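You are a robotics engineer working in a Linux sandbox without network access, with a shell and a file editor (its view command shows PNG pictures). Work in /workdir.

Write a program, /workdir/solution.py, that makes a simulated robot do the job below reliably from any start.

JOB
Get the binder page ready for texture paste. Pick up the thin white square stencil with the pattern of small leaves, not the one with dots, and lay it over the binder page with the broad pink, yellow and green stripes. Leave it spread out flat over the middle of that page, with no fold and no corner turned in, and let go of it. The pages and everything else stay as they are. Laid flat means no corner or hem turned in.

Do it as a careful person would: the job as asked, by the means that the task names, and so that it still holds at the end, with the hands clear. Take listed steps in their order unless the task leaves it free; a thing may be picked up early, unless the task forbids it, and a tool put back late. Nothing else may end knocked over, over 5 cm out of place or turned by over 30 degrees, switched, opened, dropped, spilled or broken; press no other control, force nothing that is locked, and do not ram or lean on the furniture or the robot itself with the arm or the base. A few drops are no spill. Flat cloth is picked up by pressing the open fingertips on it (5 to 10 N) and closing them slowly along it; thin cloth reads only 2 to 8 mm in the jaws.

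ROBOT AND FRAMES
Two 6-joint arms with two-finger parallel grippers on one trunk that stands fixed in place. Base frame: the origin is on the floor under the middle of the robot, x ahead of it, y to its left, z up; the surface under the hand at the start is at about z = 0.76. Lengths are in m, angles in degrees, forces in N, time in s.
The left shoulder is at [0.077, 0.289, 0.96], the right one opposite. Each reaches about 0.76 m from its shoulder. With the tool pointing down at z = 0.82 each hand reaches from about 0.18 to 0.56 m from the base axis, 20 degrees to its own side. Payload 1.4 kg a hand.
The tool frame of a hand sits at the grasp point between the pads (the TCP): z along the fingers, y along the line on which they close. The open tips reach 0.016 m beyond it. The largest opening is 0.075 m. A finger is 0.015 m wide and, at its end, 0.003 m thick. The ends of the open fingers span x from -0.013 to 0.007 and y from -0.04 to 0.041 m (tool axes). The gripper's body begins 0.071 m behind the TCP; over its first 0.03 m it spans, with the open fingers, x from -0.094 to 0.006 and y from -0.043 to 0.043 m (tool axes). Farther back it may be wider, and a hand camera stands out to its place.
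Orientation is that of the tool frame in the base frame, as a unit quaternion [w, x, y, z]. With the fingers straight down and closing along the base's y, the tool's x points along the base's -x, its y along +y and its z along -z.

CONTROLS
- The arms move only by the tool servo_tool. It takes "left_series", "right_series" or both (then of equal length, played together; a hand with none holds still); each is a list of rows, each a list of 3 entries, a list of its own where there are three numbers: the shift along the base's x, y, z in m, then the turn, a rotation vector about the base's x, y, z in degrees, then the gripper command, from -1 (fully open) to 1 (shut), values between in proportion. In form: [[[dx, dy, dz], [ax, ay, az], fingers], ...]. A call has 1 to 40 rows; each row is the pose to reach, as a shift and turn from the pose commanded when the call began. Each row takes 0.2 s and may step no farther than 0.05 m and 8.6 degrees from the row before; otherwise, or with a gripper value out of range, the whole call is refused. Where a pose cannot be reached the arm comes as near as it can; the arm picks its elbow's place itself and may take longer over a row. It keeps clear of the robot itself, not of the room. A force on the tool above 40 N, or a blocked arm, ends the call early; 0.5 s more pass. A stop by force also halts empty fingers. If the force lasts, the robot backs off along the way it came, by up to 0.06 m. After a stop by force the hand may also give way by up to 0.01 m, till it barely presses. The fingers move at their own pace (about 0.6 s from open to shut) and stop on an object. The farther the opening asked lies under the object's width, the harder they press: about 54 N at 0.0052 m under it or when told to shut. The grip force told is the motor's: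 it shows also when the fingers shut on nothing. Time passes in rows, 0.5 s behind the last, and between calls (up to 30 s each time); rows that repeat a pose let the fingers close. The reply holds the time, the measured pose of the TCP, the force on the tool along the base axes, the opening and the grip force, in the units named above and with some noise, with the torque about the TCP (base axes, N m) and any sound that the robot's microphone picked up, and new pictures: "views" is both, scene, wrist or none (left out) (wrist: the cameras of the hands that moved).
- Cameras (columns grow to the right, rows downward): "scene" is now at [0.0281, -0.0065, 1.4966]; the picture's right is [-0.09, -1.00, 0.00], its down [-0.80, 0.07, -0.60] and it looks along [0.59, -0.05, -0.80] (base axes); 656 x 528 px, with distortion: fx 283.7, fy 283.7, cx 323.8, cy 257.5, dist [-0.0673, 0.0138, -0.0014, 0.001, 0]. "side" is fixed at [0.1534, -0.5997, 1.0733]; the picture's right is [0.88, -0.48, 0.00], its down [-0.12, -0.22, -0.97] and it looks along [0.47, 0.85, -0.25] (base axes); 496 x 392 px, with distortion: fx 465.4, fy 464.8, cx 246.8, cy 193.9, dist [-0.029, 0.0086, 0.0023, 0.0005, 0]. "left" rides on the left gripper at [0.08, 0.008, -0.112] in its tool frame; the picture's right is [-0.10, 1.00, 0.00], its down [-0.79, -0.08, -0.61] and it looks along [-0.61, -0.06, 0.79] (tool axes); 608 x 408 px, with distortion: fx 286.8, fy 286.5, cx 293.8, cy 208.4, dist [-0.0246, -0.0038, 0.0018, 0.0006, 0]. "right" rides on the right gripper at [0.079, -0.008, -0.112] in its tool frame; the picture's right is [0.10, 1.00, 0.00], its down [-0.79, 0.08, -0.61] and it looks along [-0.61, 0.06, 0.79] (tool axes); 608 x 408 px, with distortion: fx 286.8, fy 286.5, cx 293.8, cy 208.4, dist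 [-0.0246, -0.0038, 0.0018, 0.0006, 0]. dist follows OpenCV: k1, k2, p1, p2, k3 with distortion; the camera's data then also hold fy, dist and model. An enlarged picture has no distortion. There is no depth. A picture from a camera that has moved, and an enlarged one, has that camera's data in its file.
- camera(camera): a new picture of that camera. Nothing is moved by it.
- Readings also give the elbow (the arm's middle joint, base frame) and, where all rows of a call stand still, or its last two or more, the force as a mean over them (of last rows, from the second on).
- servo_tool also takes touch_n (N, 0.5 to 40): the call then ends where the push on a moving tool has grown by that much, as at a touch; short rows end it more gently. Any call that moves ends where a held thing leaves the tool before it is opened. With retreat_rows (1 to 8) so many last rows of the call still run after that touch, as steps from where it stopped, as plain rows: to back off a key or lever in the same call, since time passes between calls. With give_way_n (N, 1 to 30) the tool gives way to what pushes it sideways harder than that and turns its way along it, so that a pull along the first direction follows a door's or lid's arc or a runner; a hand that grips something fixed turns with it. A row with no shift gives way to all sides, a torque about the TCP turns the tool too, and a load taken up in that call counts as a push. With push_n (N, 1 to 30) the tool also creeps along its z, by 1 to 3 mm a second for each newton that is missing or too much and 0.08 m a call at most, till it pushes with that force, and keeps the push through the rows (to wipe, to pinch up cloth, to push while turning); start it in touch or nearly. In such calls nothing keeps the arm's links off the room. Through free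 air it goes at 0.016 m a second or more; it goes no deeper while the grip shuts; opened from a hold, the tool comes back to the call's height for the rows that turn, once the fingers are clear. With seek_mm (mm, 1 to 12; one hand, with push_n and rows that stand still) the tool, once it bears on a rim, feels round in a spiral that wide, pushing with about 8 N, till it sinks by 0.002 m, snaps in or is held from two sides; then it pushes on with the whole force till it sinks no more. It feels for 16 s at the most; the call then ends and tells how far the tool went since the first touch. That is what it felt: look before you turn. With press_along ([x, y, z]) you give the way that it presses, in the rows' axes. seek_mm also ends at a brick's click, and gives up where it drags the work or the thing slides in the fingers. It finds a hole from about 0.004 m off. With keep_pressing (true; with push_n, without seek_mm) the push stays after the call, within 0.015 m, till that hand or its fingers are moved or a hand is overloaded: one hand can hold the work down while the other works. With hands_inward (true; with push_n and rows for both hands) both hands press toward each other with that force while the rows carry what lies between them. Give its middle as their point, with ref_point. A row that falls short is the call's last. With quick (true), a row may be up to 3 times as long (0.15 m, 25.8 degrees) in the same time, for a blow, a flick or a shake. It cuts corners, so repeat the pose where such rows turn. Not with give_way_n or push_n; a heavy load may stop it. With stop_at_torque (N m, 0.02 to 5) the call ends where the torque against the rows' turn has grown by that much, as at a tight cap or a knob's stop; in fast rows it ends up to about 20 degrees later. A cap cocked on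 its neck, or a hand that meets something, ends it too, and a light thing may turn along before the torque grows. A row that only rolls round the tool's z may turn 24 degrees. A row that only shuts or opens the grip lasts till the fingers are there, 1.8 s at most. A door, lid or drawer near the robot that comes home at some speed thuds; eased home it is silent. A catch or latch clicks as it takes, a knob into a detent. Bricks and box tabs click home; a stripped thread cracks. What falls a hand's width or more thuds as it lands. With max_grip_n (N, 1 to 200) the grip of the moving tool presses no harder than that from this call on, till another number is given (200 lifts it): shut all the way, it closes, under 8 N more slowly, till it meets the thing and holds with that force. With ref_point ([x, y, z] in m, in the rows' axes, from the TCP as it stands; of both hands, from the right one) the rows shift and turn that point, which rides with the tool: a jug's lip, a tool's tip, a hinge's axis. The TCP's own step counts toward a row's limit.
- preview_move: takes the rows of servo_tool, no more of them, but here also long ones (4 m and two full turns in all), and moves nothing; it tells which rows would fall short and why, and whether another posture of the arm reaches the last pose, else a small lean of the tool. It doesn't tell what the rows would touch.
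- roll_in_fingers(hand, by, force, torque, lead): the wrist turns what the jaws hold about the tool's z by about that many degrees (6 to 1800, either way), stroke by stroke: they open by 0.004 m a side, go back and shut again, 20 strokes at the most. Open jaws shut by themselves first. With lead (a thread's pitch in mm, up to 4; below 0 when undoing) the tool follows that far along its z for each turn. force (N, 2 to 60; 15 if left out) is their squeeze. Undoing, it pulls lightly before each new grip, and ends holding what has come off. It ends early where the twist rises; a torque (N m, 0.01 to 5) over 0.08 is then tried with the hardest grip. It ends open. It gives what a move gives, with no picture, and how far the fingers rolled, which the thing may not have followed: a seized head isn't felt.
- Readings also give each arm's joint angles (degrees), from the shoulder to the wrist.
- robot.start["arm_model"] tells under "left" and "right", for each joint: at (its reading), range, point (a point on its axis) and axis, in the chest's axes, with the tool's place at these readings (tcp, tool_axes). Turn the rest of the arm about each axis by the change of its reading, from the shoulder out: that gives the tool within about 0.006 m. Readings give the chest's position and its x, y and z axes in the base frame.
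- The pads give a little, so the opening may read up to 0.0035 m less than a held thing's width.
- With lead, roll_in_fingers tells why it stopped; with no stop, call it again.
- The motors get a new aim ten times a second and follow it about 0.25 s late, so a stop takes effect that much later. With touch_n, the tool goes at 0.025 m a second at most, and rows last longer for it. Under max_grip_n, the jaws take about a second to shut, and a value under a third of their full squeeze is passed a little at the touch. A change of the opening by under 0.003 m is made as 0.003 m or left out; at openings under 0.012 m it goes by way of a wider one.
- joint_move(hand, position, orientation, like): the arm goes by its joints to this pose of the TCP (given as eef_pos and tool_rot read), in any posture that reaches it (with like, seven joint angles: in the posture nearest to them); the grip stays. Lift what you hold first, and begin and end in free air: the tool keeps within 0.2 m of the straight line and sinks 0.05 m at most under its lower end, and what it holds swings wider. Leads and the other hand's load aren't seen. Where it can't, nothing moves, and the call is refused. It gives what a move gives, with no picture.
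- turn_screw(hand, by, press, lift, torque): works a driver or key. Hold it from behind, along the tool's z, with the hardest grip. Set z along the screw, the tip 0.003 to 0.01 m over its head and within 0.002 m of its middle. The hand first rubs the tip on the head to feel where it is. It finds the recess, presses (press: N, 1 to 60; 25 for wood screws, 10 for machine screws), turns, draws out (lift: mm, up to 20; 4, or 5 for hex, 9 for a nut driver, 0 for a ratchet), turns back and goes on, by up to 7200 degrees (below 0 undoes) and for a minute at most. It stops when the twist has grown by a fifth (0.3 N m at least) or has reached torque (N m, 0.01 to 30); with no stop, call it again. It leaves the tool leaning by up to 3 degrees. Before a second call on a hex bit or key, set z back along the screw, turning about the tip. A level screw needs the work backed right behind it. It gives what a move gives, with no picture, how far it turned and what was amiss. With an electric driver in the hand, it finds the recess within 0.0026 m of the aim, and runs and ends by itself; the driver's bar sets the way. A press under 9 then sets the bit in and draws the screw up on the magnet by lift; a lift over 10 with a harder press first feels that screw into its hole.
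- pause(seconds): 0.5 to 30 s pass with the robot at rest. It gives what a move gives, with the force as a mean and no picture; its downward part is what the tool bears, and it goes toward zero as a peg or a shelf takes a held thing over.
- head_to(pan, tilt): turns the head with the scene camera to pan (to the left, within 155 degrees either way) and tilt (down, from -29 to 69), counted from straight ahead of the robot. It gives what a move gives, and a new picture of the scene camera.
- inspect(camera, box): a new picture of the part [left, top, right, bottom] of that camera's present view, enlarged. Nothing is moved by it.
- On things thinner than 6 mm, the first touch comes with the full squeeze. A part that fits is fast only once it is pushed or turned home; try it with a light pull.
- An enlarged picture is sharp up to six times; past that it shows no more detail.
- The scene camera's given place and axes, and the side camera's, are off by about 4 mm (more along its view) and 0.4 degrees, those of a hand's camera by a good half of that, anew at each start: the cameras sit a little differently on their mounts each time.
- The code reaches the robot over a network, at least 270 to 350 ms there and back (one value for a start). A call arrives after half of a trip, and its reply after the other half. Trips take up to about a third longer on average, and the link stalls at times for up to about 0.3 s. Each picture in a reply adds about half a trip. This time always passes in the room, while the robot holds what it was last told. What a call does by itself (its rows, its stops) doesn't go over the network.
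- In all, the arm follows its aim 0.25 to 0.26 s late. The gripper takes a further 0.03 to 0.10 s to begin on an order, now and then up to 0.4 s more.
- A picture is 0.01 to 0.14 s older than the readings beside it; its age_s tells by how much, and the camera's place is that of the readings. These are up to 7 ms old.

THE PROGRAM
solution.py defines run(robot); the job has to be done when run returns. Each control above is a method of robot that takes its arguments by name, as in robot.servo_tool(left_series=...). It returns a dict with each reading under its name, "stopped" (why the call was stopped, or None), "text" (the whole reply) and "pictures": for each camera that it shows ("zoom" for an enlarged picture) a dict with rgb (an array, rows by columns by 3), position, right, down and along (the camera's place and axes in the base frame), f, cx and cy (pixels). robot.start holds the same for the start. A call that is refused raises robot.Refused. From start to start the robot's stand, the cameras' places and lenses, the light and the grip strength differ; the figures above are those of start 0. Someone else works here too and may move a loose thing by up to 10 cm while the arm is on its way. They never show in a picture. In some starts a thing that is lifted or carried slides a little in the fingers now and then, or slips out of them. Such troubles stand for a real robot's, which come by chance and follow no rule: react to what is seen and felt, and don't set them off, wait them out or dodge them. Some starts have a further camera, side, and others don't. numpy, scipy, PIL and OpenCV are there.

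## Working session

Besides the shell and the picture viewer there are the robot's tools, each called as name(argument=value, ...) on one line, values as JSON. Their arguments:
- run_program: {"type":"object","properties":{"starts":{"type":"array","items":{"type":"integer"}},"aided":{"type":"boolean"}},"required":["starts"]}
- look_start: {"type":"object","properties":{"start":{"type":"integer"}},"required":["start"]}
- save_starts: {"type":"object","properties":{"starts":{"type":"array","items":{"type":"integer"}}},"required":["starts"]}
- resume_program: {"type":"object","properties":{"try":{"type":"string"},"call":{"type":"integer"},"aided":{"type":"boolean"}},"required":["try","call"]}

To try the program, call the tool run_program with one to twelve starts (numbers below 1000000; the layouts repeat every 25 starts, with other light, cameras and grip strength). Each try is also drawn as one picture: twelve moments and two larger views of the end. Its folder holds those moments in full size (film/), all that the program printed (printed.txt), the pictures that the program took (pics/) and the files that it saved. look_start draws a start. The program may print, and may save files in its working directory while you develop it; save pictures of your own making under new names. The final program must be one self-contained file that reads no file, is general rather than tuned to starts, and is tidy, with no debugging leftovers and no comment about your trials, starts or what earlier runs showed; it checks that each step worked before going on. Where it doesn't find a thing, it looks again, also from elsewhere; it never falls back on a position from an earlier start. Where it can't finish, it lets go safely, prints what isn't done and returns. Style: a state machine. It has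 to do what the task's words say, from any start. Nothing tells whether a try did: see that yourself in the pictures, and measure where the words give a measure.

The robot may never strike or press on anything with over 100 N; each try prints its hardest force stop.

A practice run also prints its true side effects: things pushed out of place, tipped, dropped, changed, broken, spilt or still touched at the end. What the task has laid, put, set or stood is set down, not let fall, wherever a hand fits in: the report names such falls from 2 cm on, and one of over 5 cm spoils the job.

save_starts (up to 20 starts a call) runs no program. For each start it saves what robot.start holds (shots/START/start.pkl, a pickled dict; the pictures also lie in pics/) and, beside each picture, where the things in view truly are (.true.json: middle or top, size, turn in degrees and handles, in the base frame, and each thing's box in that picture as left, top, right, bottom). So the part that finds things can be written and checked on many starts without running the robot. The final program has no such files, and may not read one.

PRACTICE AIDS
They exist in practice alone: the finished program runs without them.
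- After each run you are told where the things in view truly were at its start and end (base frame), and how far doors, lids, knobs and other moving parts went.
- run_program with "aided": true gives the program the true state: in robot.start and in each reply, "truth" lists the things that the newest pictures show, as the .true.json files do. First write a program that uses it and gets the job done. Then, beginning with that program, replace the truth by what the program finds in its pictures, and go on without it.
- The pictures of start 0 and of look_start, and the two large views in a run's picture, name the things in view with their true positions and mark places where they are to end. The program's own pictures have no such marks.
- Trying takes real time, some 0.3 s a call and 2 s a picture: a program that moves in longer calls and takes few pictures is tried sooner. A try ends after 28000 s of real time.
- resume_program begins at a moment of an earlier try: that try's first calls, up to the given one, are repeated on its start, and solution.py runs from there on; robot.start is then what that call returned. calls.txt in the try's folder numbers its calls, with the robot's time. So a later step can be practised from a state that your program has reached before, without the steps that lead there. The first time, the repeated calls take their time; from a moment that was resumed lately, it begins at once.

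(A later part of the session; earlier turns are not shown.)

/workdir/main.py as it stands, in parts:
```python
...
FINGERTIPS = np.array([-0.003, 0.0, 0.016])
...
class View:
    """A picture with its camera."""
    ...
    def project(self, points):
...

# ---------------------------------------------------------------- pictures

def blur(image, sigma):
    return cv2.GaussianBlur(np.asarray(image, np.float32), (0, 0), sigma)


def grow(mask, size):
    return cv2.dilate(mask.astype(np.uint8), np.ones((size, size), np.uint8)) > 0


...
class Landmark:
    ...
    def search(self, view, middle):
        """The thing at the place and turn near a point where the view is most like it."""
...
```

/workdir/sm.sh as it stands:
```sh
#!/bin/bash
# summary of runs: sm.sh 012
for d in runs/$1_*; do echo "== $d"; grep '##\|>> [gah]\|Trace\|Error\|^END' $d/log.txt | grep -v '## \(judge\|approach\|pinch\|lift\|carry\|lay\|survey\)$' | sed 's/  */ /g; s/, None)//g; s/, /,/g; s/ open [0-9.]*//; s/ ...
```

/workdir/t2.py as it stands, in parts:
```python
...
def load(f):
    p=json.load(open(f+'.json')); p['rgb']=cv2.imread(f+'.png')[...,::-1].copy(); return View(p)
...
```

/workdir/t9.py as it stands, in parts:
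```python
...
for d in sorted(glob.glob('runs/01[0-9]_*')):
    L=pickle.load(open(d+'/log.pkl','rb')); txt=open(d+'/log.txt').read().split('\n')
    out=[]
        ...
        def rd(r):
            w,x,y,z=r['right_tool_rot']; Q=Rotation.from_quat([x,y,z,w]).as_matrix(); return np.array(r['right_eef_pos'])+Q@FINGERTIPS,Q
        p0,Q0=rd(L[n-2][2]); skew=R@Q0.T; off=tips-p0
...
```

run_program(starts=[0,1,2,3,4,5], aided=true)

```text
start 0: the program ran to its end; ended at 517 s after 333 calls; force stops 0; side effects: none; picture: runs/016_start0/film.png
truly, at the start (base frame, m): leaf stencil middle [0.38, -0.15, 0.76], its own corners [[0.3, -0.077, 0.76], [0.307, -0.23, 0.76], [0.46, -0.223, 0.76], [0.453, -0.07, 0.76]], 100% lying open; spot of the striped binder page top [0.602, 0.016, 0.76], turned -90.0 degrees; jar lid middle [0.535, 0.173, 0.809], turned -78.0 degrees; texture paste jar middle [0.535, 0.173, 0.786], turned -78.0 degrees; heart print wing cutout middle [0.45, 0.281, 0.761], its own corners [[0.435, 0.302, 0.76], [0.426, 0.27, 0.761], [0.463, 0.247, 0.765], [0.477, 0.307, 0.76]], 100% lying open; tall verse card middle [0.32, -0.35, 0.76], its own corners [[0.263, -0.332, 0.76], [0.288, -0.4, 0.76], [0.377, -0.368, 0.76], [0.352, -0.3, 0.76]], 100% lying open; small lace butterfly middle [0.465, 0.29, 0.762], its own corners [[0.441, 0.31, 0.761], [0.441, 0.27, 0.762], [0.486, 0.261, 0.763], [0.491, 0.314, 0.761]], 100% lying open; seven-leaf sprig cutout middle [0.459, 0.308, 0.762], its own corners [[0.432, 0.326, 0.763], [0.441, 0.299, 0.762], [0.477, 0.291, 0.762], [0.486, 0.313, 0.762]], 100% lying open; long rose cutout middle [0.484, 0.298, 0.761], its own corners [[0.443, 0.326, 0.761], [0.471, 0.281, 0.761],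 [0.53, 0.276, 0.761], [0.466, 0.331, 0.761]], 100% lying open; thin-veined lace butterfly middle [0.493, 0.302, 0.762], its own corners [[0.473, 0.322, 0.763], [0.473, 0.286, 0.763], [0.513, 0.273, 0.762], [0.504, 0.335, 0.762]], 100% lying open; spotted lace butterfly middle [0.496, 0.302, 0.763], its own corners [[0.474, 0.322, 0.763], [0.474, 0.282, 0.763], [0.515, 0.264, 0.763], [0.515, 0.34, 0.763]], 100% lying open; narrow heart print cutout middle [0.502, 0.3, 0.76], its own corners [[0.478, 0.321, 0.76], [0.491, 0.273, 0.76], [0.504, 0.273, 0.76], [0.54, 0.312, 0.76]], 100% lying open; word strip middle [0.557, 0.251, 0.762], its own corners [[0.51, 0.274, 0.761], [0.601, 0.221, 0.76], [0.605, 0.228, 0.76], [0.514, 0.281, 0.761]], 100% lying open; paste spatula middle [0.541, -0.322, 0.769], turned 6.0 degrees; long-winged lace butterfly middle [0.514, 0.313, 0.761], its own corners [[0.491, 0.33, 0.761], [0.496, 0.29, 0.762], [0.538, 0.29, 0.761], [0.529, 0.343, 0.762]], 100% lying open; rainbow binder page middle [0.605, -0.129, 0.761], its own corners [[0.5, -0.056, 0.761], [0.5, -0.202, 0.761], [0.71, -0.202, 0.761], [0.71, -0.057, 0.761]], 100% lying open
truly, at the end (base frame, m): leaf stencil middle [0.386, -0.153, 0.761], its own corners [[0.305, -0.082, 0.765], [0.315, -0.233, 0.764], [0.467, -0.224, 0.76], [0.457, -0.072, 0.76]], 100% lying open; spot of the striped binder page top [0.602, 0.016, 0.76], turned -90.0 degrees; tall verse card middle [0.32, -0.35, 0.76], its own corners [[0.263, -0.332, 0.76], [0.288, -0.4, 0.76], [0.377, -0.368, 0.76], [0.352, -0.3, 0.76]], 100% lying open; ink blending tool middle [0.47, -0.4, 0.797], turned -90.0 degrees; coral ink pad lid middle [0.462, -0.482, 0.773], turned -97.0 degrees; coral ink pad middle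 [0.462, -0.482, 0.767], turned -97.0 degrees; kraft card middle [0.5, 0.46, 0.761], its own corners [[0.452, 0.501, 0.761], [0.447, 0.426, 0.761], [0.548, 0.418, 0.761], [0.554, 0.494, 0.761]], 100% lying open; seven-leaf sprig cutout middle [0.459, 0.308, 0.762], its own corners [[0.432, 0.326, 0.763], [0.441, 0.299, 0.762], [0.477, 0.291, 0.762], [0.486, 0.313, 0.762]], 100% lying open; teal ink pad lid middle [0.457, -0.581, 0.773], turned -85.0 degrees; teal ink pad middle [0.457, -0.581, 0.767], turned -85.0 degrees; heart print wing cutout middle [0.45, 0.281, 0.761], its own corners [[0.435, 0.302, 0.76], [0.426, 0.27, 0.761], [0.463, 0.247, 0.765], [0.477, 0.307, 0.76]], 100% lying open; small lace butterfly middle [0.465, 0.29, 0.762], its own corners [[0.441, 0.31, 0.761], [0.441, 0.27, 0.762], [0.486, 0.261, 0.763], [0.491, 0.314, 0.761]], 100% lying open; long rose cutout middle [0.484, 0.298, 0.761], its own corners [[0.443, 0.326, 0.761], [0.471, 0.281, 0.761], [0.53, 0.276, 0.761], [0.466, 0.331, 0.761]], 100% lying open; thin-veined lace butterfly middle [0.493, 0.302, 0.762], its own corners [[0.473, 0.322, 0.763], [0.473, 0.286, 0.763], [0.513, 0.273, 0.762], [0.504, 0.335, 0.762]], 100% lying open; spotted lace butterfly middle [0.496, 0.302, 0.763], its own corners [[0.474, 0.322, 0.763], [0.474, 0.282, 0.763], [0.515, 0.264, 0.763], [0.515, 0.34, 0.763]], 100% lying open; long-winged lace butterfly middle [0.514, 0.313, 0.761], its own corners [[0.491, 0.33, 0.761], [0.496, 0.29, 0.762], [0.538, 0.29, 0.761], [0.529, 0.343, 0.762]], 100% lying open

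start 1: the program ran to its end; ended at 80 s after 56 calls; force stops 0; side effects: none; picture: runs/016_start1/film.png
truly, at the start (base frame, m): leaf stencil middle [0.38, -0.25, 0.76], its own corners [[0.3, -0.177, 0.76], [0.307, -0.33, 0.76], [0.46, -0.323, 0.76], [0.453, -0.17, 0.76]], 100% lying open; spot of the striped binder page top [0.602, -0.084, 0.76], turned -90.0 degrees; heart print wing cutout middle [0.45, 0.181, 0.761], its own corners [[0.435, 0.202, 0.76], [0.426, 0.17, 0.761], [0.463, 0.147, 0.765], [0.477, 0.207, 0.76]], 100% lying open; small lace butterfly middle [0.465, 0.19, 0.762], its own corners [[0.441, 0.21, 0.761], [0.441, 0.17, 0.762], [0.486, 0.161, 0.763], [0.491, 0.214, 0.761]], 100% lying open; jar lid middle [0.535, 0.073, 0.809], turned -78.0 degrees; seven-leaf sprig cutout middle [0.459, 0.208, 0.762], its own corners [[0.432, 0.226, 0.763], [0.441, 0.199, 0.762], [0.477, 0.191, 0.762], [0.486, 0.213, 0.762]], 100% lying open; long rose cutout middle [0.484, 0.198, 0.761], its own corners [[0.443, 0.226, 0.761], [0.471, 0.181, 0.761], [0.53, 0.176, 0.761], [0.466, 0.231, 0.761]], 100% lying open; thin-veined lace butterfly middle [0.493, 0.202, 0.762], its own corners [[0.473, 0.222, 0.763], [0.473, 0.186, 0.763], [0.513, 0.173, 0.762], [0.504, 0.235, 0.762]], 100% lying open; texture paste jar middle [0.535, 0.073, 0.786], turned -78.0 degrees; spotted lace butterfly middle [0.496, 0.202, 0.763], its own corners [[0.474, 0.222, 0.763], [0.474, 0.182, 0.763], [0.515, 0.164, 0.763], [0.515, 0.24, 0.763]], 100% lying open; narrow heart print cutout middle [0.502, 0.2, 0.76], its own corners [[0.478, 0.221, 0.76], [0.491, 0.173, 0.76], [0.504, 0.173, 0.76], [0.54, 0.212, 0.76]], 100% lying open; long-winged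 lace butterfly middle [0.514, 0.213, 0.761], its own corners [[0.491, 0.23, 0.761], [0.496, 0.19, 0.762], [0.538, 0.19, 0.761], [0.529, 0.243, 0.762]], 100% lying open; word strip middle [0.557, 0.151, 0.762], its own corners [[0.51, 0.174, 0.761], [0.601, 0.121, 0.76], [0.605, 0.128, 0.76], [0.514, 0.181, 0.761]], 100% lying open; tall verse card middle [0.32, -0.45, 0.76], its own corners [[0.263, -0.432, 0.76], [0.288, -0.5, 0.76], [0.377, -0.468, 0.76], [0.352, -0.4, 0.76]], 100% lying open; wide rose spray cutout middle [0.577, 0.143, 0.761], its own corners [[0.554, 0.169, 0.761], [0.558, 0.125, 0.76], [0.593, 0.108, 0.762], [0.598, 0.155, 0.76]], 100% lying open; rainbow binder page middle [0.605, -0.229, 0.761], its own corners [[0.5, -0.156, 0.761], [0.5, -0.302, 0.761], [0.71, -0.302, 0.761], [0.71, -0.157, 0.761]], 100% lying open
truly, at the end (base frame, m): leaf stencil middle [0.607, -0.08, 0.762], its own corners [[0.528, -0.007, 0.763], [0.533, -0.159, 0.762], [0.685, -0.154, 0.762], [0.68, -0.001, 0.761]], 100% lying open; spot of the striped binder page top [0.602, -0.084, 0.76], turned -90.0 degrees; tall verse card middle [0.32, -0.45, 0.76], its own corners [[0.263, -0.432, 0.76], [0.288, -0.5, 0.76], [0.377, -0.468, 0.76], [0.352, -0.4, 0.76]], 100% lying open; ink blending tool middle [0.47, -0.5, 0.797], turned -90.0 degrees; coral ink pad lid middle [0.462, -0.582, 0.773], turned -97.0 degrees; coral ink pad middle [0.462, -0.582, 0.767], turned -97.0 degrees; paste spatula middle [0.541, -0.422, 0.769], turned 6.0 degrees; kraft card middle [0.5, 0.36, 0.761], its own corners [[0.452, 0.401, 0.761], [0.447, 0.326, 0.761], [0.548, 0.318, 0.761], [0.554, 0.394, 0.761]], 100% lying open; blank binder page middle [0.54, 0.505, 0.76], its own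 corners [[0.434, 0.577, 0.76], [0.436, 0.429, 0.76], [0.646, 0.433, 0.76], [0.644, 0.581, 0.76]], 100% lying open; teal ink pad lid middle [0.457, -0.681, 0.773], turned -85.0 degrees; teal ink pad middle [0.457, -0.681, 0.767], turned -85.0 degrees; seven-leaf sprig cutout middle [0.459, 0.208, 0.762], its own corners [[0.432, 0.226, 0.763], [0.441, 0.199, 0.762], [0.477, 0.191, 0.762], [0.486, 0.213, 0.762]], 100% lying open; small lace butterfly middle [0.465, 0.19, 0.762], its own corners [[0.441, 0.21, 0.761], [0.441, 0.17, 0.762], [0.486, 0.161, 0.763], [0.491, 0.214, 0.761]], 100% lying open; heart print wing cutout middle [0.45, 0.181, 0.761], its own corners [[0.435, 0.202, 0.76], [0.426, 0.17, 0.761], [0.463, 0.147, 0.765], [0.477, 0.207, 0.76]], 100% lying open; amen stamp middle [0.538, -0.662, 0.771], turned -99.0 degrees; long rose cutout middle [0.484, 0.198, 0.761], its own corners [[0.443, 0.226, 0.761], [0.471, 0.181, 0.761], [0.53, 0.176, 0.761], [0.466, 0.231, 0.761]], 100% lying open

start 2: the program ran to its end; ended at 458 s after 309 calls; force stops 0; side effects: none; picture: runs/016_start2/film.png
truly, at the start (base frame, m): leaf stencil middle [0.38, -0.2, 0.76], its own corners [[0.3, -0.127, 0.76], [0.307, -0.28, 0.76], [0.46, -0.273, 0.76], [0.453, -0.12, 0.76]], 100% lying open; spot of the striped binder page top [0.602, -0.034, 0.76], turned -90.0 degrees; jar lid middle [0.535, 0.123, 0.809], turned -78.0 degrees; heart print wing cutout middle [0.45, 0.231, 0.761], its own corners [[0.435, 0.252, 0.76], [0.426, 0.22, 0.761], [0.463, 0.197, 0.765], [0.477, 0.257, 0.76]], 100% lying open; texture paste jar middle [0.535, 0.123, 0.786], turned -78.0 degrees; small lace butterfly middle [0.465, 0.24, 0.762], its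 own corners [[0.441, 0.26, 0.761], [0.441, 0.22, 0.762], [0.486, 0.211, 0.763], [0.491, 0.265, 0.761]], 100% lying open; seven-leaf sprig cutout middle [0.459, 0.258, 0.762], its own corners [[0.432, 0.276, 0.763], [0.441, 0.25, 0.762], [0.477, 0.241, 0.762], [0.486, 0.263, 0.762]], 100% lying open; long rose cutout middle [0.484, 0.248, 0.761], its own corners [[0.443, 0.276, 0.761], [0.471, 0.231, 0.761], [0.53, 0.226, 0.761], [0.466, 0.281, 0.761]], 100% lying open; thin-veined lace butterfly middle [0.493, 0.252, 0.762], its own corners [[0.472, 0.272, 0.763], [0.472, 0.237, 0.763], [0.513, 0.223, 0.762], [0.504, 0.285, 0.762]], 100% lying open; spotted lace butterfly middle [0.496, 0.252, 0.763], its own corners [[0.474, 0.272, 0.763], [0.474, 0.232, 0.763], [0.515, 0.214, 0.763], [0.515, 0.29, 0.763]], 100% lying open; narrow heart print cutout middle [0.502, 0.251, 0.76], its own corners [[0.477, 0.271, 0.76], [0.491, 0.223, 0.76], [0.504, 0.223, 0.76], [0.54, 0.262, 0.76]], 100% lying open; tall verse card middle [0.32, -0.4, 0.76], its own corners [[0.263, -0.382, 0.76], [0.288, -0.45, 0.76], [0.377, -0.418, 0.76], [0.352, -0.35, 0.76]], 100% lying open; long-winged lace butterfly middle [0.514, 0.263, 0.761], its own corners [[0.491, 0.28, 0.761], [0.496, 0.24, 0.762], [0.538, 0.24, 0.761], [0.529, 0.294, 0.762]], 100% lying open; word strip middle [0.557, 0.201, 0.762], its own corners [[0.51, 0.224, 0.761], [0.601, 0.171, 0.76], [0.605, 0.178, 0.76], [0.514, 0.231, 0.761]], 100% lying open; wide rose spray cutout middle [0.577, 0.193, 0.761], its own corners [[0.554, 0.219, 0.761], [0.558, 0.175, 0.76], [0.593, 0.158, 0.762], [0.598, 0.206, 0.76]], 100% lying open; rainbow binder page middle [0.605, -0.179, 0.761], its own corners [[0.5, -0.106, 0.761], [0.5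, -0.252, 0.761], [0.71, -0.252, 0.761], [0.71, -0.106, 0.761]], 100% lying open
truly, at the end (base frame, m): leaf stencil middle [0.654, -0.025, 0.763], its own corners [[0.551, 0.006, 0.766], [0.622, -0.128, 0.761], [0.757, -0.056, 0.76], [0.685, 0.078, 0.76]], 100% lying open; spot of the striped binder page top [0.602, -0.034, 0.76], turned -90.0 degrees; tall verse card middle [0.32, -0.4, 0.76], its own corners [[0.263, -0.382, 0.76], [0.288, -0.45, 0.76], [0.377, -0.418, 0.76], [0.352, -0.35, 0.76]], 100% lying open; ink blending tool middle [0.47, -0.45, 0.797], turned -90.0 degrees; coral ink pad lid middle [0.462, -0.532, 0.773], turned -97.0 degrees; coral ink pad middle [0.462, -0.532, 0.767], turned -97.0 degrees; kraft card middle [0.5, 0.41, 0.761], its own corners [[0.452, 0.451, 0.761], [0.446, 0.376, 0.761], [0.548, 0.369, 0.761], [0.554, 0.444, 0.761]], 100% lying open; paste spatula middle [0.542, -0.372, 0.769], turned 6.0 degrees; teal ink pad lid middle [0.457, -0.631, 0.773], turned -85.0 degrees; teal ink pad middle [0.457, -0.631, 0.767], turned -85.0 degrees; seven-leaf sprig cutout middle [0.459, 0.258, 0.762], its own corners [[0.432, 0.276, 0.763], [0.441, 0.25, 0.762], [0.477, 0.241, 0.762], [0.486, 0.263, 0.762]], 100% lying open; heart print wing cutout middle [0.45, 0.231, 0.761], its own corners [[0.435, 0.252, 0.76], [0.426, 0.22, 0.761], [0.463, 0.197, 0.765], [0.477, 0.257, 0.76]], 100% lying open; small lace butterfly middle [0.465, 0.24, 0.762], its own corners [[0.441, 0.26, 0.761], [0.441, 0.22, 0.762], [0.486, 0.211, 0.763], [0.491, 0.265, 0.761]], 100% lying open; blank binder page middle [0.54, 0.555, 0.76], its own corners [[0.434, 0.627, 0.76], [0.436, 0.479, 0.76], [0.646, 0.483, 0.76], [0.644, 0.631, 0.76]], 100% lying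 open; long rose cutout middle [0.484, 0.248, 0.761], its own corners [[0.443, 0.276, 0.761], [0.471, 0.231, 0.761], [0.53, 0.226, 0.761], [0.466, 0.281, 0.761]], 100% lying open; thin-veined lace butterfly middle [0.493, 0.252, 0.762], its own corners [[0.472, 0.272, 0.763], [0.472, 0.237, 0.763], [0.513, 0.223, 0.762], [0.504, 0.285, 0.762]], 100% lying open

start 3: the program ran to its end; ended at 567 s after 371 calls; force stops 0; side effects: none; picture: runs/016_start3/film.png
truly, at the start (base frame, m): leaf stencil middle [0.38, -0.15, 0.76], its own corners [[0.3, -0.077, 0.76], [0.307, -0.23, 0.76], [0.46, -0.223, 0.76], [0.453, -0.07, 0.76]], 100% lying open; spot of the striped binder page top [0.602, 0.016, 0.76], turned -90.0 degrees; jar lid middle [0.535, 0.173, 0.809], turned -78.0 degrees; heart print wing cutout middle [0.45, 0.281, 0.761], its own corners [[0.435, 0.302, 0.76], [0.426, 0.27, 0.761], [0.463, 0.247, 0.765], [0.477, 0.307, 0.76]], 100% lying open; tall verse card middle [0.32, -0.35, 0.76], its own corners [[0.263, -0.332, 0.76], [0.288, -0.4, 0.76], [0.377, -0.368, 0.76], [0.352, -0.3, 0.76]], 100% lying open; small lace butterfly middle [0.465, 0.29, 0.762], its own corners [[0.441, 0.31, 0.761], [0.441, 0.27, 0.762], [0.486, 0.261, 0.763], [0.491, 0.314, 0.761]], 100% lying open; texture paste jar middle [0.535, 0.173, 0.786], turned -78.0 degrees; seven-leaf sprig cutout middle [0.459, 0.308, 0.762], its own corners [[0.432, 0.326, 0.763], [0.441, 0.299, 0.762], [0.477, 0.291, 0.762], [0.486, 0.313, 0.762]], 100% lying open; long rose cutout middle [0.484, 0.298, 0.761], its own corners [[0.443, 0.326, 0.761], [0.471, 0.281, 0.761], [0.53, 0.276, 0.761], [0.466, 0.331, 0.761]], 100% lying open; thin-veined lace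 butterfly middle [0.493, 0.302, 0.762], its own corners [[0.473, 0.322, 0.763], [0.473, 0.286, 0.763], [0.513, 0.273, 0.762], [0.504, 0.335, 0.762]], 100% lying open; spotted lace butterfly middle [0.496, 0.302, 0.763], its own corners [[0.474, 0.322, 0.763], [0.474, 0.282, 0.763], [0.515, 0.264, 0.763], [0.515, 0.34, 0.763]], 100% lying open; narrow heart print cutout middle [0.502, 0.3, 0.76], its own corners [[0.478, 0.321, 0.76], [0.491, 0.273, 0.76], [0.504, 0.273, 0.76], [0.54, 0.312, 0.76]], 100% lying open; long-winged lace butterfly middle [0.514, 0.313, 0.761], its own corners [[0.491, 0.33, 0.761], [0.496, 0.29, 0.762], [0.538, 0.29, 0.761], [0.529, 0.343, 0.762]], 100% lying open; word strip middle [0.557, 0.251, 0.762], its own corners [[0.51, 0.274, 0.761], [0.601, 0.221, 0.76], [0.605, 0.228, 0.76], [0.514, 0.281, 0.761]], 100% lying open; paste spatula middle [0.541, -0.322, 0.769], turned 6.0 degrees; ink blending tool middle [0.47, -0.4, 0.797], turned -90.0 degrees
truly, at the end (base frame, m): leaf stencil middle [0.641, 0.001, 0.763], its own corners [[0.586, 0.093, 0.767], [0.549, -0.054, 0.769], [0.697, -0.091, 0.762], [0.733, 0.057, 0.762]], 100% lying open; spot of the striped binder page top [0.602, 0.016, 0.76], turned -90.0 degrees; tall verse card middle [0.32, -0.35, 0.76], its own corners [[0.263, -0.332, 0.76], [0.288, -0.4, 0.76], [0.377, -0.368, 0.76], [0.352, -0.3, 0.76]], 100% lying open; ink blending tool middle [0.47, -0.4, 0.797], turned -90.0 degrees; coral ink pad lid middle [0.462, -0.482, 0.773], turned -97.0 degrees; coral ink pad middle [0.462, -0.482, 0.767], turned -97.0 degrees; kraft card middle [0.5, 0.46, 0.761], its own corners [[0.452, 0.501, 0.761], [0.447, 0.426, 0.761], [0.548, 0.418, 0.761], [0.554, 0.494, 0.761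]], 100% lying open; seven-leaf sprig cutout middle [0.459, 0.308, 0.762], its own corners [[0.432, 0.326, 0.763], [0.441, 0.299, 0.762], [0.477, 0.291, 0.762], [0.486, 0.313, 0.762]], 100% lying open; teal ink pad lid middle [0.457, -0.581, 0.773], turned -85.0 degrees; heart print wing cutout middle [0.45, 0.281, 0.761], its own corners [[0.435, 0.302, 0.76], [0.426, 0.27, 0.761], [0.463, 0.247, 0.765], [0.477, 0.307, 0.76]], 100% lying open; teal ink pad middle [0.457, -0.581, 0.767], turned -85.0 degrees; small lace butterfly middle [0.465, 0.29, 0.762], its own corners [[0.441, 0.31, 0.761], [0.441, 0.27, 0.762], [0.486, 0.261, 0.763], [0.491, 0.314, 0.761]], 100% lying open; long rose cutout middle [0.484, 0.298, 0.761], its own corners [[0.443, 0.326, 0.761], [0.471, 0.281, 0.761], [0.53, 0.276, 0.761], [0.466, 0.331, 0.761]], 100% lying open; thin-veined lace butterfly middle [0.493, 0.302, 0.762], its own corners [[0.473, 0.322, 0.763], [0.473, 0.286, 0.763], [0.513, 0.273, 0.762], [0.504, 0.335, 0.762]], 100% lying open; spotted lace butterfly middle [0.496, 0.302, 0.763], its own corners [[0.474, 0.322, 0.763], [0.474, 0.282, 0.763], [0.515, 0.264, 0.763], [0.515, 0.34, 0.763]], 100% lying open; long-winged lace butterfly middle [0.514, 0.313, 0.761], its own corners [[0.491, 0.33, 0.761], [0.496, 0.29, 0.762], [0.538, 0.29, 0.761], [0.529, 0.343, 0.762]], 100% lying open

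start 4: the program ran to its end; ended at 187 s after 134 calls; force stops 0; side effects: none; picture: runs/016_start4/film.png
truly, at the start (base frame, m): leaf stencil middle [0.38, -0.25, 0.76], its own corners [[0.3, -0.177, 0.76], [0.307, -0.33, 0.76], [0.46, -0.323, 0.76], [0.453, -0.17, 0.76]], 100% lying open; spot of the striped binder page top [0.602, -0.084, 0.76], turned -90.0 degrees; heart print wing cutout middle [0.45, 0.181, 0.761], its own corners [[0.435, 0.202, 0.76], [0.426, 0.17, 0.761], [0.463, 0.147, 0.765], [0.477, 0.207, 0.76]], 100% lying open; jar lid middle [0.535, 0.073, 0.809], turned -78.0 degrees; small lace butterfly middle [0.465, 0.19, 0.762], its own corners [[0.441, 0.21, 0.761], [0.441, 0.17, 0.762], [0.486, 0.161, 0.763], [0.491, 0.214, 0.761]], 100% lying open; seven-leaf sprig cutout middle [0.459, 0.208, 0.762], its own corners [[0.432, 0.226, 0.763], [0.441, 0.199, 0.762], [0.477, 0.191, 0.762], [0.486, 0.213, 0.762]], 100% lying open; texture paste jar middle [0.535, 0.073, 0.786], turned -78.0 degrees; long rose cutout middle [0.484, 0.198, 0.761], its own corners [[0.443, 0.226, 0.761], [0.471, 0.181, 0.761], [0.53, 0.176, 0.761], [0.466, 0.231, 0.761]], 100% lying open; thin-veined lace butterfly middle [0.493, 0.202, 0.762], its own corners [[0.473, 0.222, 0.763], [0.473, 0.186, 0.763], [0.513, 0.173, 0.762], [0.504, 0.235, 0.762]], 100% lying open; spotted lace butterfly middle [0.496, 0.202, 0.763], its own corners [[0.474, 0.222, 0.763], [0.474, 0.182, 0.763], [0.515, 0.164, 0.763], [0.515, 0.24, 0.763]], 100% lying open; narrow heart print cutout middle [0.502, 0.2, 0.76], its own corners [[0.478, 0.221, 0.76], [0.491, 0.173, 0.76], [0.504, 0.173, 0.76], [0.54, 0.212, 0.76]], 100% lying open; tall verse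 card middle [0.32, -0.45, 0.76], its own corners [[0.263, -0.432, 0.76], [0.288, -0.5, 0.76], [0.377, -0.468, 0.76], [0.352, -0.4, 0.76]], 100% lying open; long-winged lace butterfly middle [0.514, 0.213, 0.761], its own corners [[0.491, 0.23, 0.761], [0.496, 0.19, 0.762], [0.538, 0.19, 0.761], [0.529, 0.243, 0.762]], 100% lying open; word strip middle [0.557, 0.151, 0.762], its own corners [[0.51, 0.174, 0.761], [0.601, 0.121, 0.76], [0.605, 0.128, 0.76], [0.514, 0.181, 0.761]], 100% lying open; wide rose spray cutout middle [0.577, 0.143, 0.761], its own corners [[0.554, 0.169, 0.761], [0.558, 0.125, 0.76], [0.593, 0.108, 0.762], [0.598, 0.155, 0.76]], 100% lying open; paste spatula middle [0.541, -0.422, 0.769], turned 6.0 degrees
truly, at the end (base frame, m): leaf stencil middle [0.662, -0.106, 0.763], its own corners [[0.608, -0.013, 0.768], [0.569, -0.159, 0.77], [0.716, -0.199, 0.762], [0.755, -0.051, 0.761]], 100% lying open; spot of the striped binder page top [0.602, -0.084, 0.76], turned -90.0 degrees; tall verse card middle [0.32, -0.45, 0.76], its own corners [[0.263, -0.432, 0.76], [0.288, -0.5, 0.76], [0.377, -0.468, 0.76], [0.352, -0.4, 0.76]], 100% lying open; ink blending tool middle [0.47, -0.5, 0.797], turned -90.0 degrees; coral ink pad lid middle [0.462, -0.582, 0.773], turned -97.0 degrees; coral ink pad middle [0.462, -0.582, 0.767], turned -97.0 degrees; paste spatula middle [0.541, -0.422, 0.769], turned 6.0 degrees; kraft card middle [0.5, 0.36, 0.761], its own corners [[0.452, 0.401, 0.761], [0.447, 0.326, 0.761], [0.548, 0.318, 0.761], [0.554, 0.394, 0.761]], 100% lying open; blank binder page middle [0.54, 0.505, 0.76], its own corners [[0.434, 0.577, 0.76], [0.436, 0.429, 0.76], [0.646, 0.433, 0.76], [0.644, 0.581, 0.76]], 100% lying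 open; teal ink pad lid middle [0.457, -0.681, 0.773], turned -85.0 degrees; teal ink pad middle [0.457, -0.681, 0.767], turned -85.0 degrees; seven-leaf sprig cutout middle [0.459, 0.208, 0.762], its own corners [[0.432, 0.226, 0.763], [0.441, 0.199, 0.762], [0.477, 0.191, 0.762], [0.486, 0.213, 0.762]], 100% lying open; small lace butterfly middle [0.465, 0.19, 0.762], its own corners [[0.441, 0.21, 0.761], [0.441, 0.17, 0.762], [0.486, 0.161, 0.763], [0.491, 0.214, 0.761]], 100% lying open; heart print wing cutout middle [0.45, 0.181, 0.761], its own corners [[0.435, 0.202, 0.76], [0.426, 0.17, 0.761], [0.463, 0.147, 0.765], [0.477, 0.207, 0.76]], 100% lying open; long rose cutout middle [0.484, 0.198, 0.761], its own corners [[0.443, 0.226, 0.761], [0.471, 0.181, 0.761], [0.53, 0.176, 0.761], [0.466, 0.231, 0.761]], 100% lying open; thin-veined lace butterfly middle [0.493, 0.202, 0.762], its own corners [[0.473, 0.222, 0.763], [0.473, 0.186, 0.763], [0.513, 0.173, 0.762], [0.504, 0.235, 0.762]], 100% lying open

start 5: the program ran to its end; ended at 141 s after 90 calls; force stops 0; side effects: none; picture: runs/016_start5/film.png
truly, at the start (base frame, m): leaf stencil middle [0.38, -0.2, 0.76], its own corners [[0.3, -0.127, 0.76], [0.307, -0.28, 0.76], [0.46, -0.273, 0.76], [0.453, -0.12, 0.76]], 100% lying open; spot of the striped binder page top [0.602, -0.034, 0.76], turned -90.0 degrees; tall verse card middle [0.32, -0.4, 0.76], its own corners [[0.263, -0.382, 0.76], [0.288, -0.45, 0.76], [0.377, -0.418, 0.76], [0.352, -0.35, 0.76]], 100% lying open; heart print wing cutout middle [0.45, 0.231, 0.761], its own corners [[0.435, 0.252, 0.76], [0.426, 0.22, 0.761], [0.463, 0.197, 0.765], [0.477, 0.257, 0.76]], 100% lying open; jar lid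 middle [0.535, 0.123, 0.809], turned -78.0 degrees; small lace butterfly middle [0.465, 0.24, 0.762], its own corners [[0.441, 0.26, 0.761], [0.441, 0.22, 0.762], [0.486, 0.211, 0.763], [0.491, 0.264, 0.761]], 100% lying open; seven-leaf sprig cutout middle [0.459, 0.258, 0.762], its own corners [[0.432, 0.276, 0.763], [0.441, 0.249, 0.762], [0.477, 0.241, 0.762], [0.486, 0.263, 0.762]], 100% lying open; texture paste jar middle [0.535, 0.123, 0.786], turned -78.0 degrees; rainbow binder page middle [0.605, -0.179, 0.761], its own corners [[0.5, -0.106, 0.761], [0.5, -0.252, 0.761], [0.71, -0.252, 0.761], [0.71, -0.107, 0.761]], 100% lying open; long rose cutout middle [0.484, 0.248, 0.761], its own corners [[0.443, 0.276, 0.761], [0.471, 0.231, 0.761], [0.53, 0.226, 0.761], [0.466, 0.281, 0.761]], 100% lying open; striped binder page middle [0.602, -0.034, 0.761], its own corners [[0.495, 0.037, 0.761], [0.5, -0.111, 0.762], [0.709, -0.104, 0.761], [0.704, 0.044, 0.761]], 100% lying open; thin-veined lace butterfly middle [0.493, 0.252, 0.762], its own corners [[0.473, 0.272, 0.763], [0.473, 0.236, 0.763], [0.513, 0.223, 0.762], [0.504, 0.285, 0.762]], 100% lying open; spotted lace butterfly middle [0.496, 0.252, 0.763], its own corners [[0.474, 0.272, 0.763], [0.474, 0.232, 0.763], [0.515, 0.214, 0.763], [0.515, 0.29, 0.763]], 100% lying open; paste spatula middle [0.541, -0.372, 0.769], turned 6.0 degrees; narrow heart print cutout middle [0.502, 0.25, 0.76], its own corners [[0.478, 0.271, 0.76], [0.491, 0.223, 0.76], [0.504, 0.223, 0.76], [0.54, 0.262, 0.76]], 100% lying open; long-winged lace butterfly middle [0.514, 0.263, 0.761], its own corners [[0.491, 0.28, 0.761], [0.496, 0.24, 0.762], [0.538, 0.24, 0.761], [0.529, 0.293, 0.762]], 100% lying open
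truly, at the end (base frame, m): leaf stencil middle [0.678, -0.032, 0.763], its own corners [[0.612, 0.052, 0.77], [0.595, -0.1, 0.771], [0.746, -0.116, 0.762], [0.762, 0.036, 0.761]], 100% lying open; spot of the striped binder page top [0.602, -0.034, 0.76], turned -90.0 degrees; tall verse card middle [0.32, -0.4, 0.76], its own corners [[0.263, -0.382, 0.76], [0.288, -0.45, 0.76], [0.377, -0.418, 0.76], [0.352, -0.35, 0.76]], 100% lying open; ink blending tool middle [0.47, -0.45, 0.797], turned -90.0 degrees; coral ink pad lid middle [0.462, -0.532, 0.773], turned -97.0 degrees; coral ink pad middle [0.462, -0.532, 0.767], turned -97.0 degrees; kraft card middle [0.5, 0.41, 0.761], its own corners [[0.452, 0.451, 0.761], [0.447, 0.376, 0.761], [0.548, 0.368, 0.761], [0.554, 0.444, 0.761]], 100% lying open; paste spatula middle [0.541, -0.372, 0.769], turned 6.0 degrees; seven-leaf sprig cutout middle [0.459, 0.258, 0.762], its own corners [[0.432, 0.276, 0.763], [0.441, 0.249, 0.762], [0.477, 0.241, 0.762], [0.486, 0.263, 0.762]], 100% lying open; teal ink pad lid middle [0.457, -0.631, 0.773], turned -85.0 degrees; teal ink pad middle [0.457, -0.631, 0.767], turned -85.0 degrees; heart print wing cutout middle [0.45, 0.231, 0.761], its own corners [[0.435, 0.252, 0.76], [0.426, 0.22, 0.761], [0.463, 0.197, 0.765], [0.477, 0.257, 0.76]], 100% lying open; small lace butterfly middle [0.465, 0.24, 0.762], its own corners [[0.441, 0.26, 0.761], [0.441, 0.22, 0.762], [0.486, 0.211, 0.763], [0.491, 0.264, 0.761]], 100% lying open; long rose cutout middle [0.484, 0.248, 0.761], its own corners [[0.443, 0.276, 0.761], [0.471, 0.231, 0.761], [0.53, 0.226, 0.761], [0.466, 0.281, 0.761]], 100% lying open; blank binder page middle [0.54, 0.555, 0.76], its own corners [[0.434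, 0.627, 0.76], [0.436, 0.479, 0.76], [0.646, 0.483, 0.76], [0.644, 0.631, 0.76]], 100% lying open; thin-veined lace butterfly middle [0.493, 0.252, 0.762], its own corners [[0.473, 0.272, 0.763], [0.473, 0.236, 0.763], [0.513, 0.223, 0.762], [0.504, 0.285, 0.762]], 100% lying open
```

```bash
cd /workdir && ./sm.sh 016 30 | grep -v '## survey\|## press\|grip'; grep -c 'flaps False' runs/016_*/log.txt
```

```text
== runs/016_start0
## inset 0.03 final 33
## drawn 21.3
 after lift ST [380,-147,0] y3 p0 n153 f152 cz [0,0,0,0] t0 [602,16]
## drawn 23.1
 after lift ST [328,-149,97] y8 p-78 n51 f127 cz [168,166,21,25] t175 [602,16]
 held survey ST [541,17,101] y6 p-77 n53 f127 cz [171,168,24,28] t179 [602,16]
 held survey ST [537,-1,102] y-4 p-77 n53 f127 cz [170,169,27,26] t180 [602,16]
 held survey ST [535,0,103] y-4 p-77 n52 f126 cz [172,171,28,28] t181 [602,16]
 held survey ST [538,-1,101] y-3 p-76 n52 f127 cz [170,169,26,26] t179 [602,16]
 held survey ST [536,0,99] y-5 p-78 n51 f126 cz [169,168,25,24] t177 [602,16]
 held survey ST [536,0,104] y-3 p-77 n52 f126 cz [174,172,29,29] t182 [602,16]
 held survey ST [535,0,102] y-6 p-78 n50 f126 cz [172,171,27,27] t180 [602,16]
 held survey ST [537,-2,97] y-6 p-78 n50 f126 cz [167,166,23,22] t175 [602,16]
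 held survey ST [535,-1,103] y-5 p-79 n50 f125 cz [173,172,29,28] t181 [602,16]
 held survey ST [536,-2,101] y-5 p-79 n51 f125 cz [171,170,26,26] t178 [602,16]
 held survey ST [535,1,101] y-6 p-78 n50 f125 cz [170,170,26,25] t178 [602,16]
## give_up
## not done: the stencil is not on the page
END {'rai': [605,-129],'str': [602,16],'bla': [540,605]}
== runs/016_start1
## inset 0.03 final 33
## drawn 21.3
 after lift ST [371,-252,149] y3 p-13 n40 f114 cz [135,135,101,104] t202 [602,-84]
 held lay ST [591,-85,46] y2 p-12 n41 f118 cz [32,31,1,1] t98 [602,-84]
 after lay ST [607,-80,2] y2 p-0 n152 f153 cz [3,2,2,1] t6 [600,-90]
## done: the stencil lies 13 mm from the page's middle,flat within 3 mm
END {'bla': [540,505],'rai': [605,-229],'str': [600,-90]}
== runs/016_start2
## inset 0.038 final 33
## drawn 19.4
 after lift ST [331,-203,109] y7 p-79 n47 f121 cz [179,177,32,36] t187 [602,-34]
 held survey ST [546,-39,115] y3 p-74 n46 f121 cz [181,178,37,40] t194 [602,-34]
 held lay ST [576,-39,36] y0 p-21 n69 f153 cz [26,25,1,1] t85 [603,-34]
 after lay ST [668,-29,4] y8 p-2 n152 f153 cz [13,2,0,2] t14 [615,-35]
## drawn 0.1
## back_off
## back_off
## back_off
## back_off
## drawn 13.4
 after lift ST [658,-36,3] y7 p-1 n151 f152 cz [6,1,0,0] t12 [604,-39]
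## back_off
## back_off
## back_off
## back_off
== runs/016_start3
## inset 0.038 final 33
## drawn 14.1
 after lift ST [381,-148,0] y3 p0 n152 f152 cz [0,0,0,0] t0 [602,16]
## drawn 5.8
 after lift ST [382,-141,0] y1 p0 n153 f152 cz [0,0,0,0] t0 [602,16]
## drawn 17.0
 after lift ST [377,-141,0] y1 p0 n152 f152 cz [0,0,0,0] t0 [602,16]
## drawn 13.8
 after lift ST [379,-139,0] y1 p0 n152 f152 cz [0,0,0,0] t0 [602,16]
## drawn 20.7
 after lift ST [331,-142,106] y-1 p-75 n46 f122 cz [172,172,30,30] t185 [602,16]
 held survey ST [549,17,111] y3 p-70 n46 f122 cz [174,171,32,37] t192 [602,16]
 held survey ST [544,19,108] y2 p-70 n46 f121 cz [171,169,30,33] t189 [602,16]
 held survey ST [544,18,105] y2 p-72 n45 f121 cz [170,168,27,30] t185 [602,16]
 held survey ST [547,17,110] y3 p-70 n45 f121 cz [173,170,31,35] t190 [602,16]
 held survey ST [550,18,109] y4 p-71 n45 f121 cz [173,170,30,35] t189 [602,16]
 held survey ST [587,23,65] y-1 p-37 n52 f134 cz [91,86,1,1] t138 [652,8]
 held lay ST [585,12,81] y-16 p-53 n52 f132 cz [127,124,5,12] t160 [652,8]
 after lay ST [641,1,3] y-14 p-2 n152 f152 cz [7,9,2,2] t15 [660,5]
## give_up
== runs/016_start4
## inset 0.045 final 33
## drawn 15.0
 after lift ST [338,-254,116] y2 p-73 n49 f120 cz [181,180,38,40] t195 [602,-84]
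 held survey ST [565,-81,130] y6 p-69 n49 f119 cz [193,189,50,57] t211 [602,-84]
 held survey ST [584,-91,64] y-3 p-29 n57 f129 cz [75,76,1,9] t130 [664,-95]
 held lay ST [657,-100,46] y-15 p-9 n56 f131 cz [31,28,0,12] t93 [664,-95]
 after lay ST [662,-106,3] y-15 p-3 n151 f153 cz [8,10,2,1] t16 [664,-95]
## done: the stencil lies 11 mm from the page's middle,flat within 3 mm
END {'bla': [540,505],'rai': [619,-244],'str': [664,-95]}
== runs/016_start5
## inset 0.045 final 33
## drawn 21.5
 after lift ST [344,-206,117] y3 p-67 n44 f113 cz [176,177,40,40] t199 [602,-34]
 held survey ST [599,-38,40] y-0 p-9 n53 f125 cz [23,22,0,1] t87 [690,-24]
 held lay ST [646,-23,91] y-6 p-34 n50 f123 cz [109,109,24,30] t162 [690,-25]
 after lay ST [678,-32,3] y-6 p-3 n153 f153 cz [10,11,2,1] t15 [690,-25]
## done: the stencil lies 13 mm from the page's middle,flat within 3 mm
END {'bla': [540,555],'rai': [607,-179],'str': [690,-25]}
runs/016_start0/log.txt:0
runs/016_start1/log.txt:0
runs/016_start2/log.txt:2
runs/016_start3/log.txt:1
runs/016_start4/log.txt:1
runs/016_start5/log.txt:0
```

```bash
cd /workdir
cat > t10.py <<'E'
import pickle,glob,sys,re,numpy as np,cv2
from main import *
def edges(view,tips):
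    u,v=np.round(view.project(tips)).astype(int)
    zone=np.s_[v-150:v-10,u-110:u+111]
    rgb=view.rgb.astype(np.float32); grey=blur(rgb.mean(2),1.0)
    fingers=grow(grey<0.42*np.percentile(grey,80),13)[zone]
    level=cv2.GaussianBlur(np.log(rgb.min(2)+20),(0,0),1.0,sigmaY=2.5)
    down,across=(abs(s[zone]) for s in np.gradient(level))
    return (across>1.5*down)&(across>max(6*np.median(across),0.008))&~fingers, rgb[v-150:v+40,u-110:u+111]
R=[]
for d in sorted(glob.glob('runs/01[2-9]_*')):
    L=pickle.load(open(d+'/log.pkl','rb')); txt=open(d+'/log.txt').read().split('\n')
    for i,l in enumerate(txt):
        if '>> after lift' not in l: continue
        p=float(re.search(r'pitch (-?\d+)',l)[1]); top=float(re.search(r'top (\d+)',l)[1])
        if top<100: continue
        n=int(txt[i-1].split()[0]); last=[r for _,_,r in L[:n] if 'right_tool_rot' in r][-1]
        w,x,y,z=last['right_tool_rot']; Q=Rotation.from_quat([x,y,z,w]).as_matrix(); tips=np.array(last['right_eef_pos'])+Q@FINGERTIPS
        e,crop=edges(View(L[n-1][2]['pictures']['right']),tips)
        R.append((p,np.degrees(np.arcsin(Q[0,2])),d[5:],e,crop))
R.sort(key=lambda r:-r[0]); pickle.dump(R,open('v/piv.pkl','wb'))
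ims=[]
for p,t,d,e,c in [R[int(k)] for k in np.linspace(0,len(R)-1,18)]:
    c=c.copy(); c[:140][e]=c[:140][e]*[1,.5,.5]; c=np.ascontiguousarray(c.astype(np.uint8)); cv2.putText(c,'p%.0f t%.0f'%(p,t),(3,14),0,.5,(0,0,255),1); ims.append(c)
cv2.imwrite('v/a.png',np.vstack([np.hstack(ims[i:i+6]) for i in (0,6,12)])[...,::-1]); print(len(R))
E
python3 t10.py
```

```text
33
```

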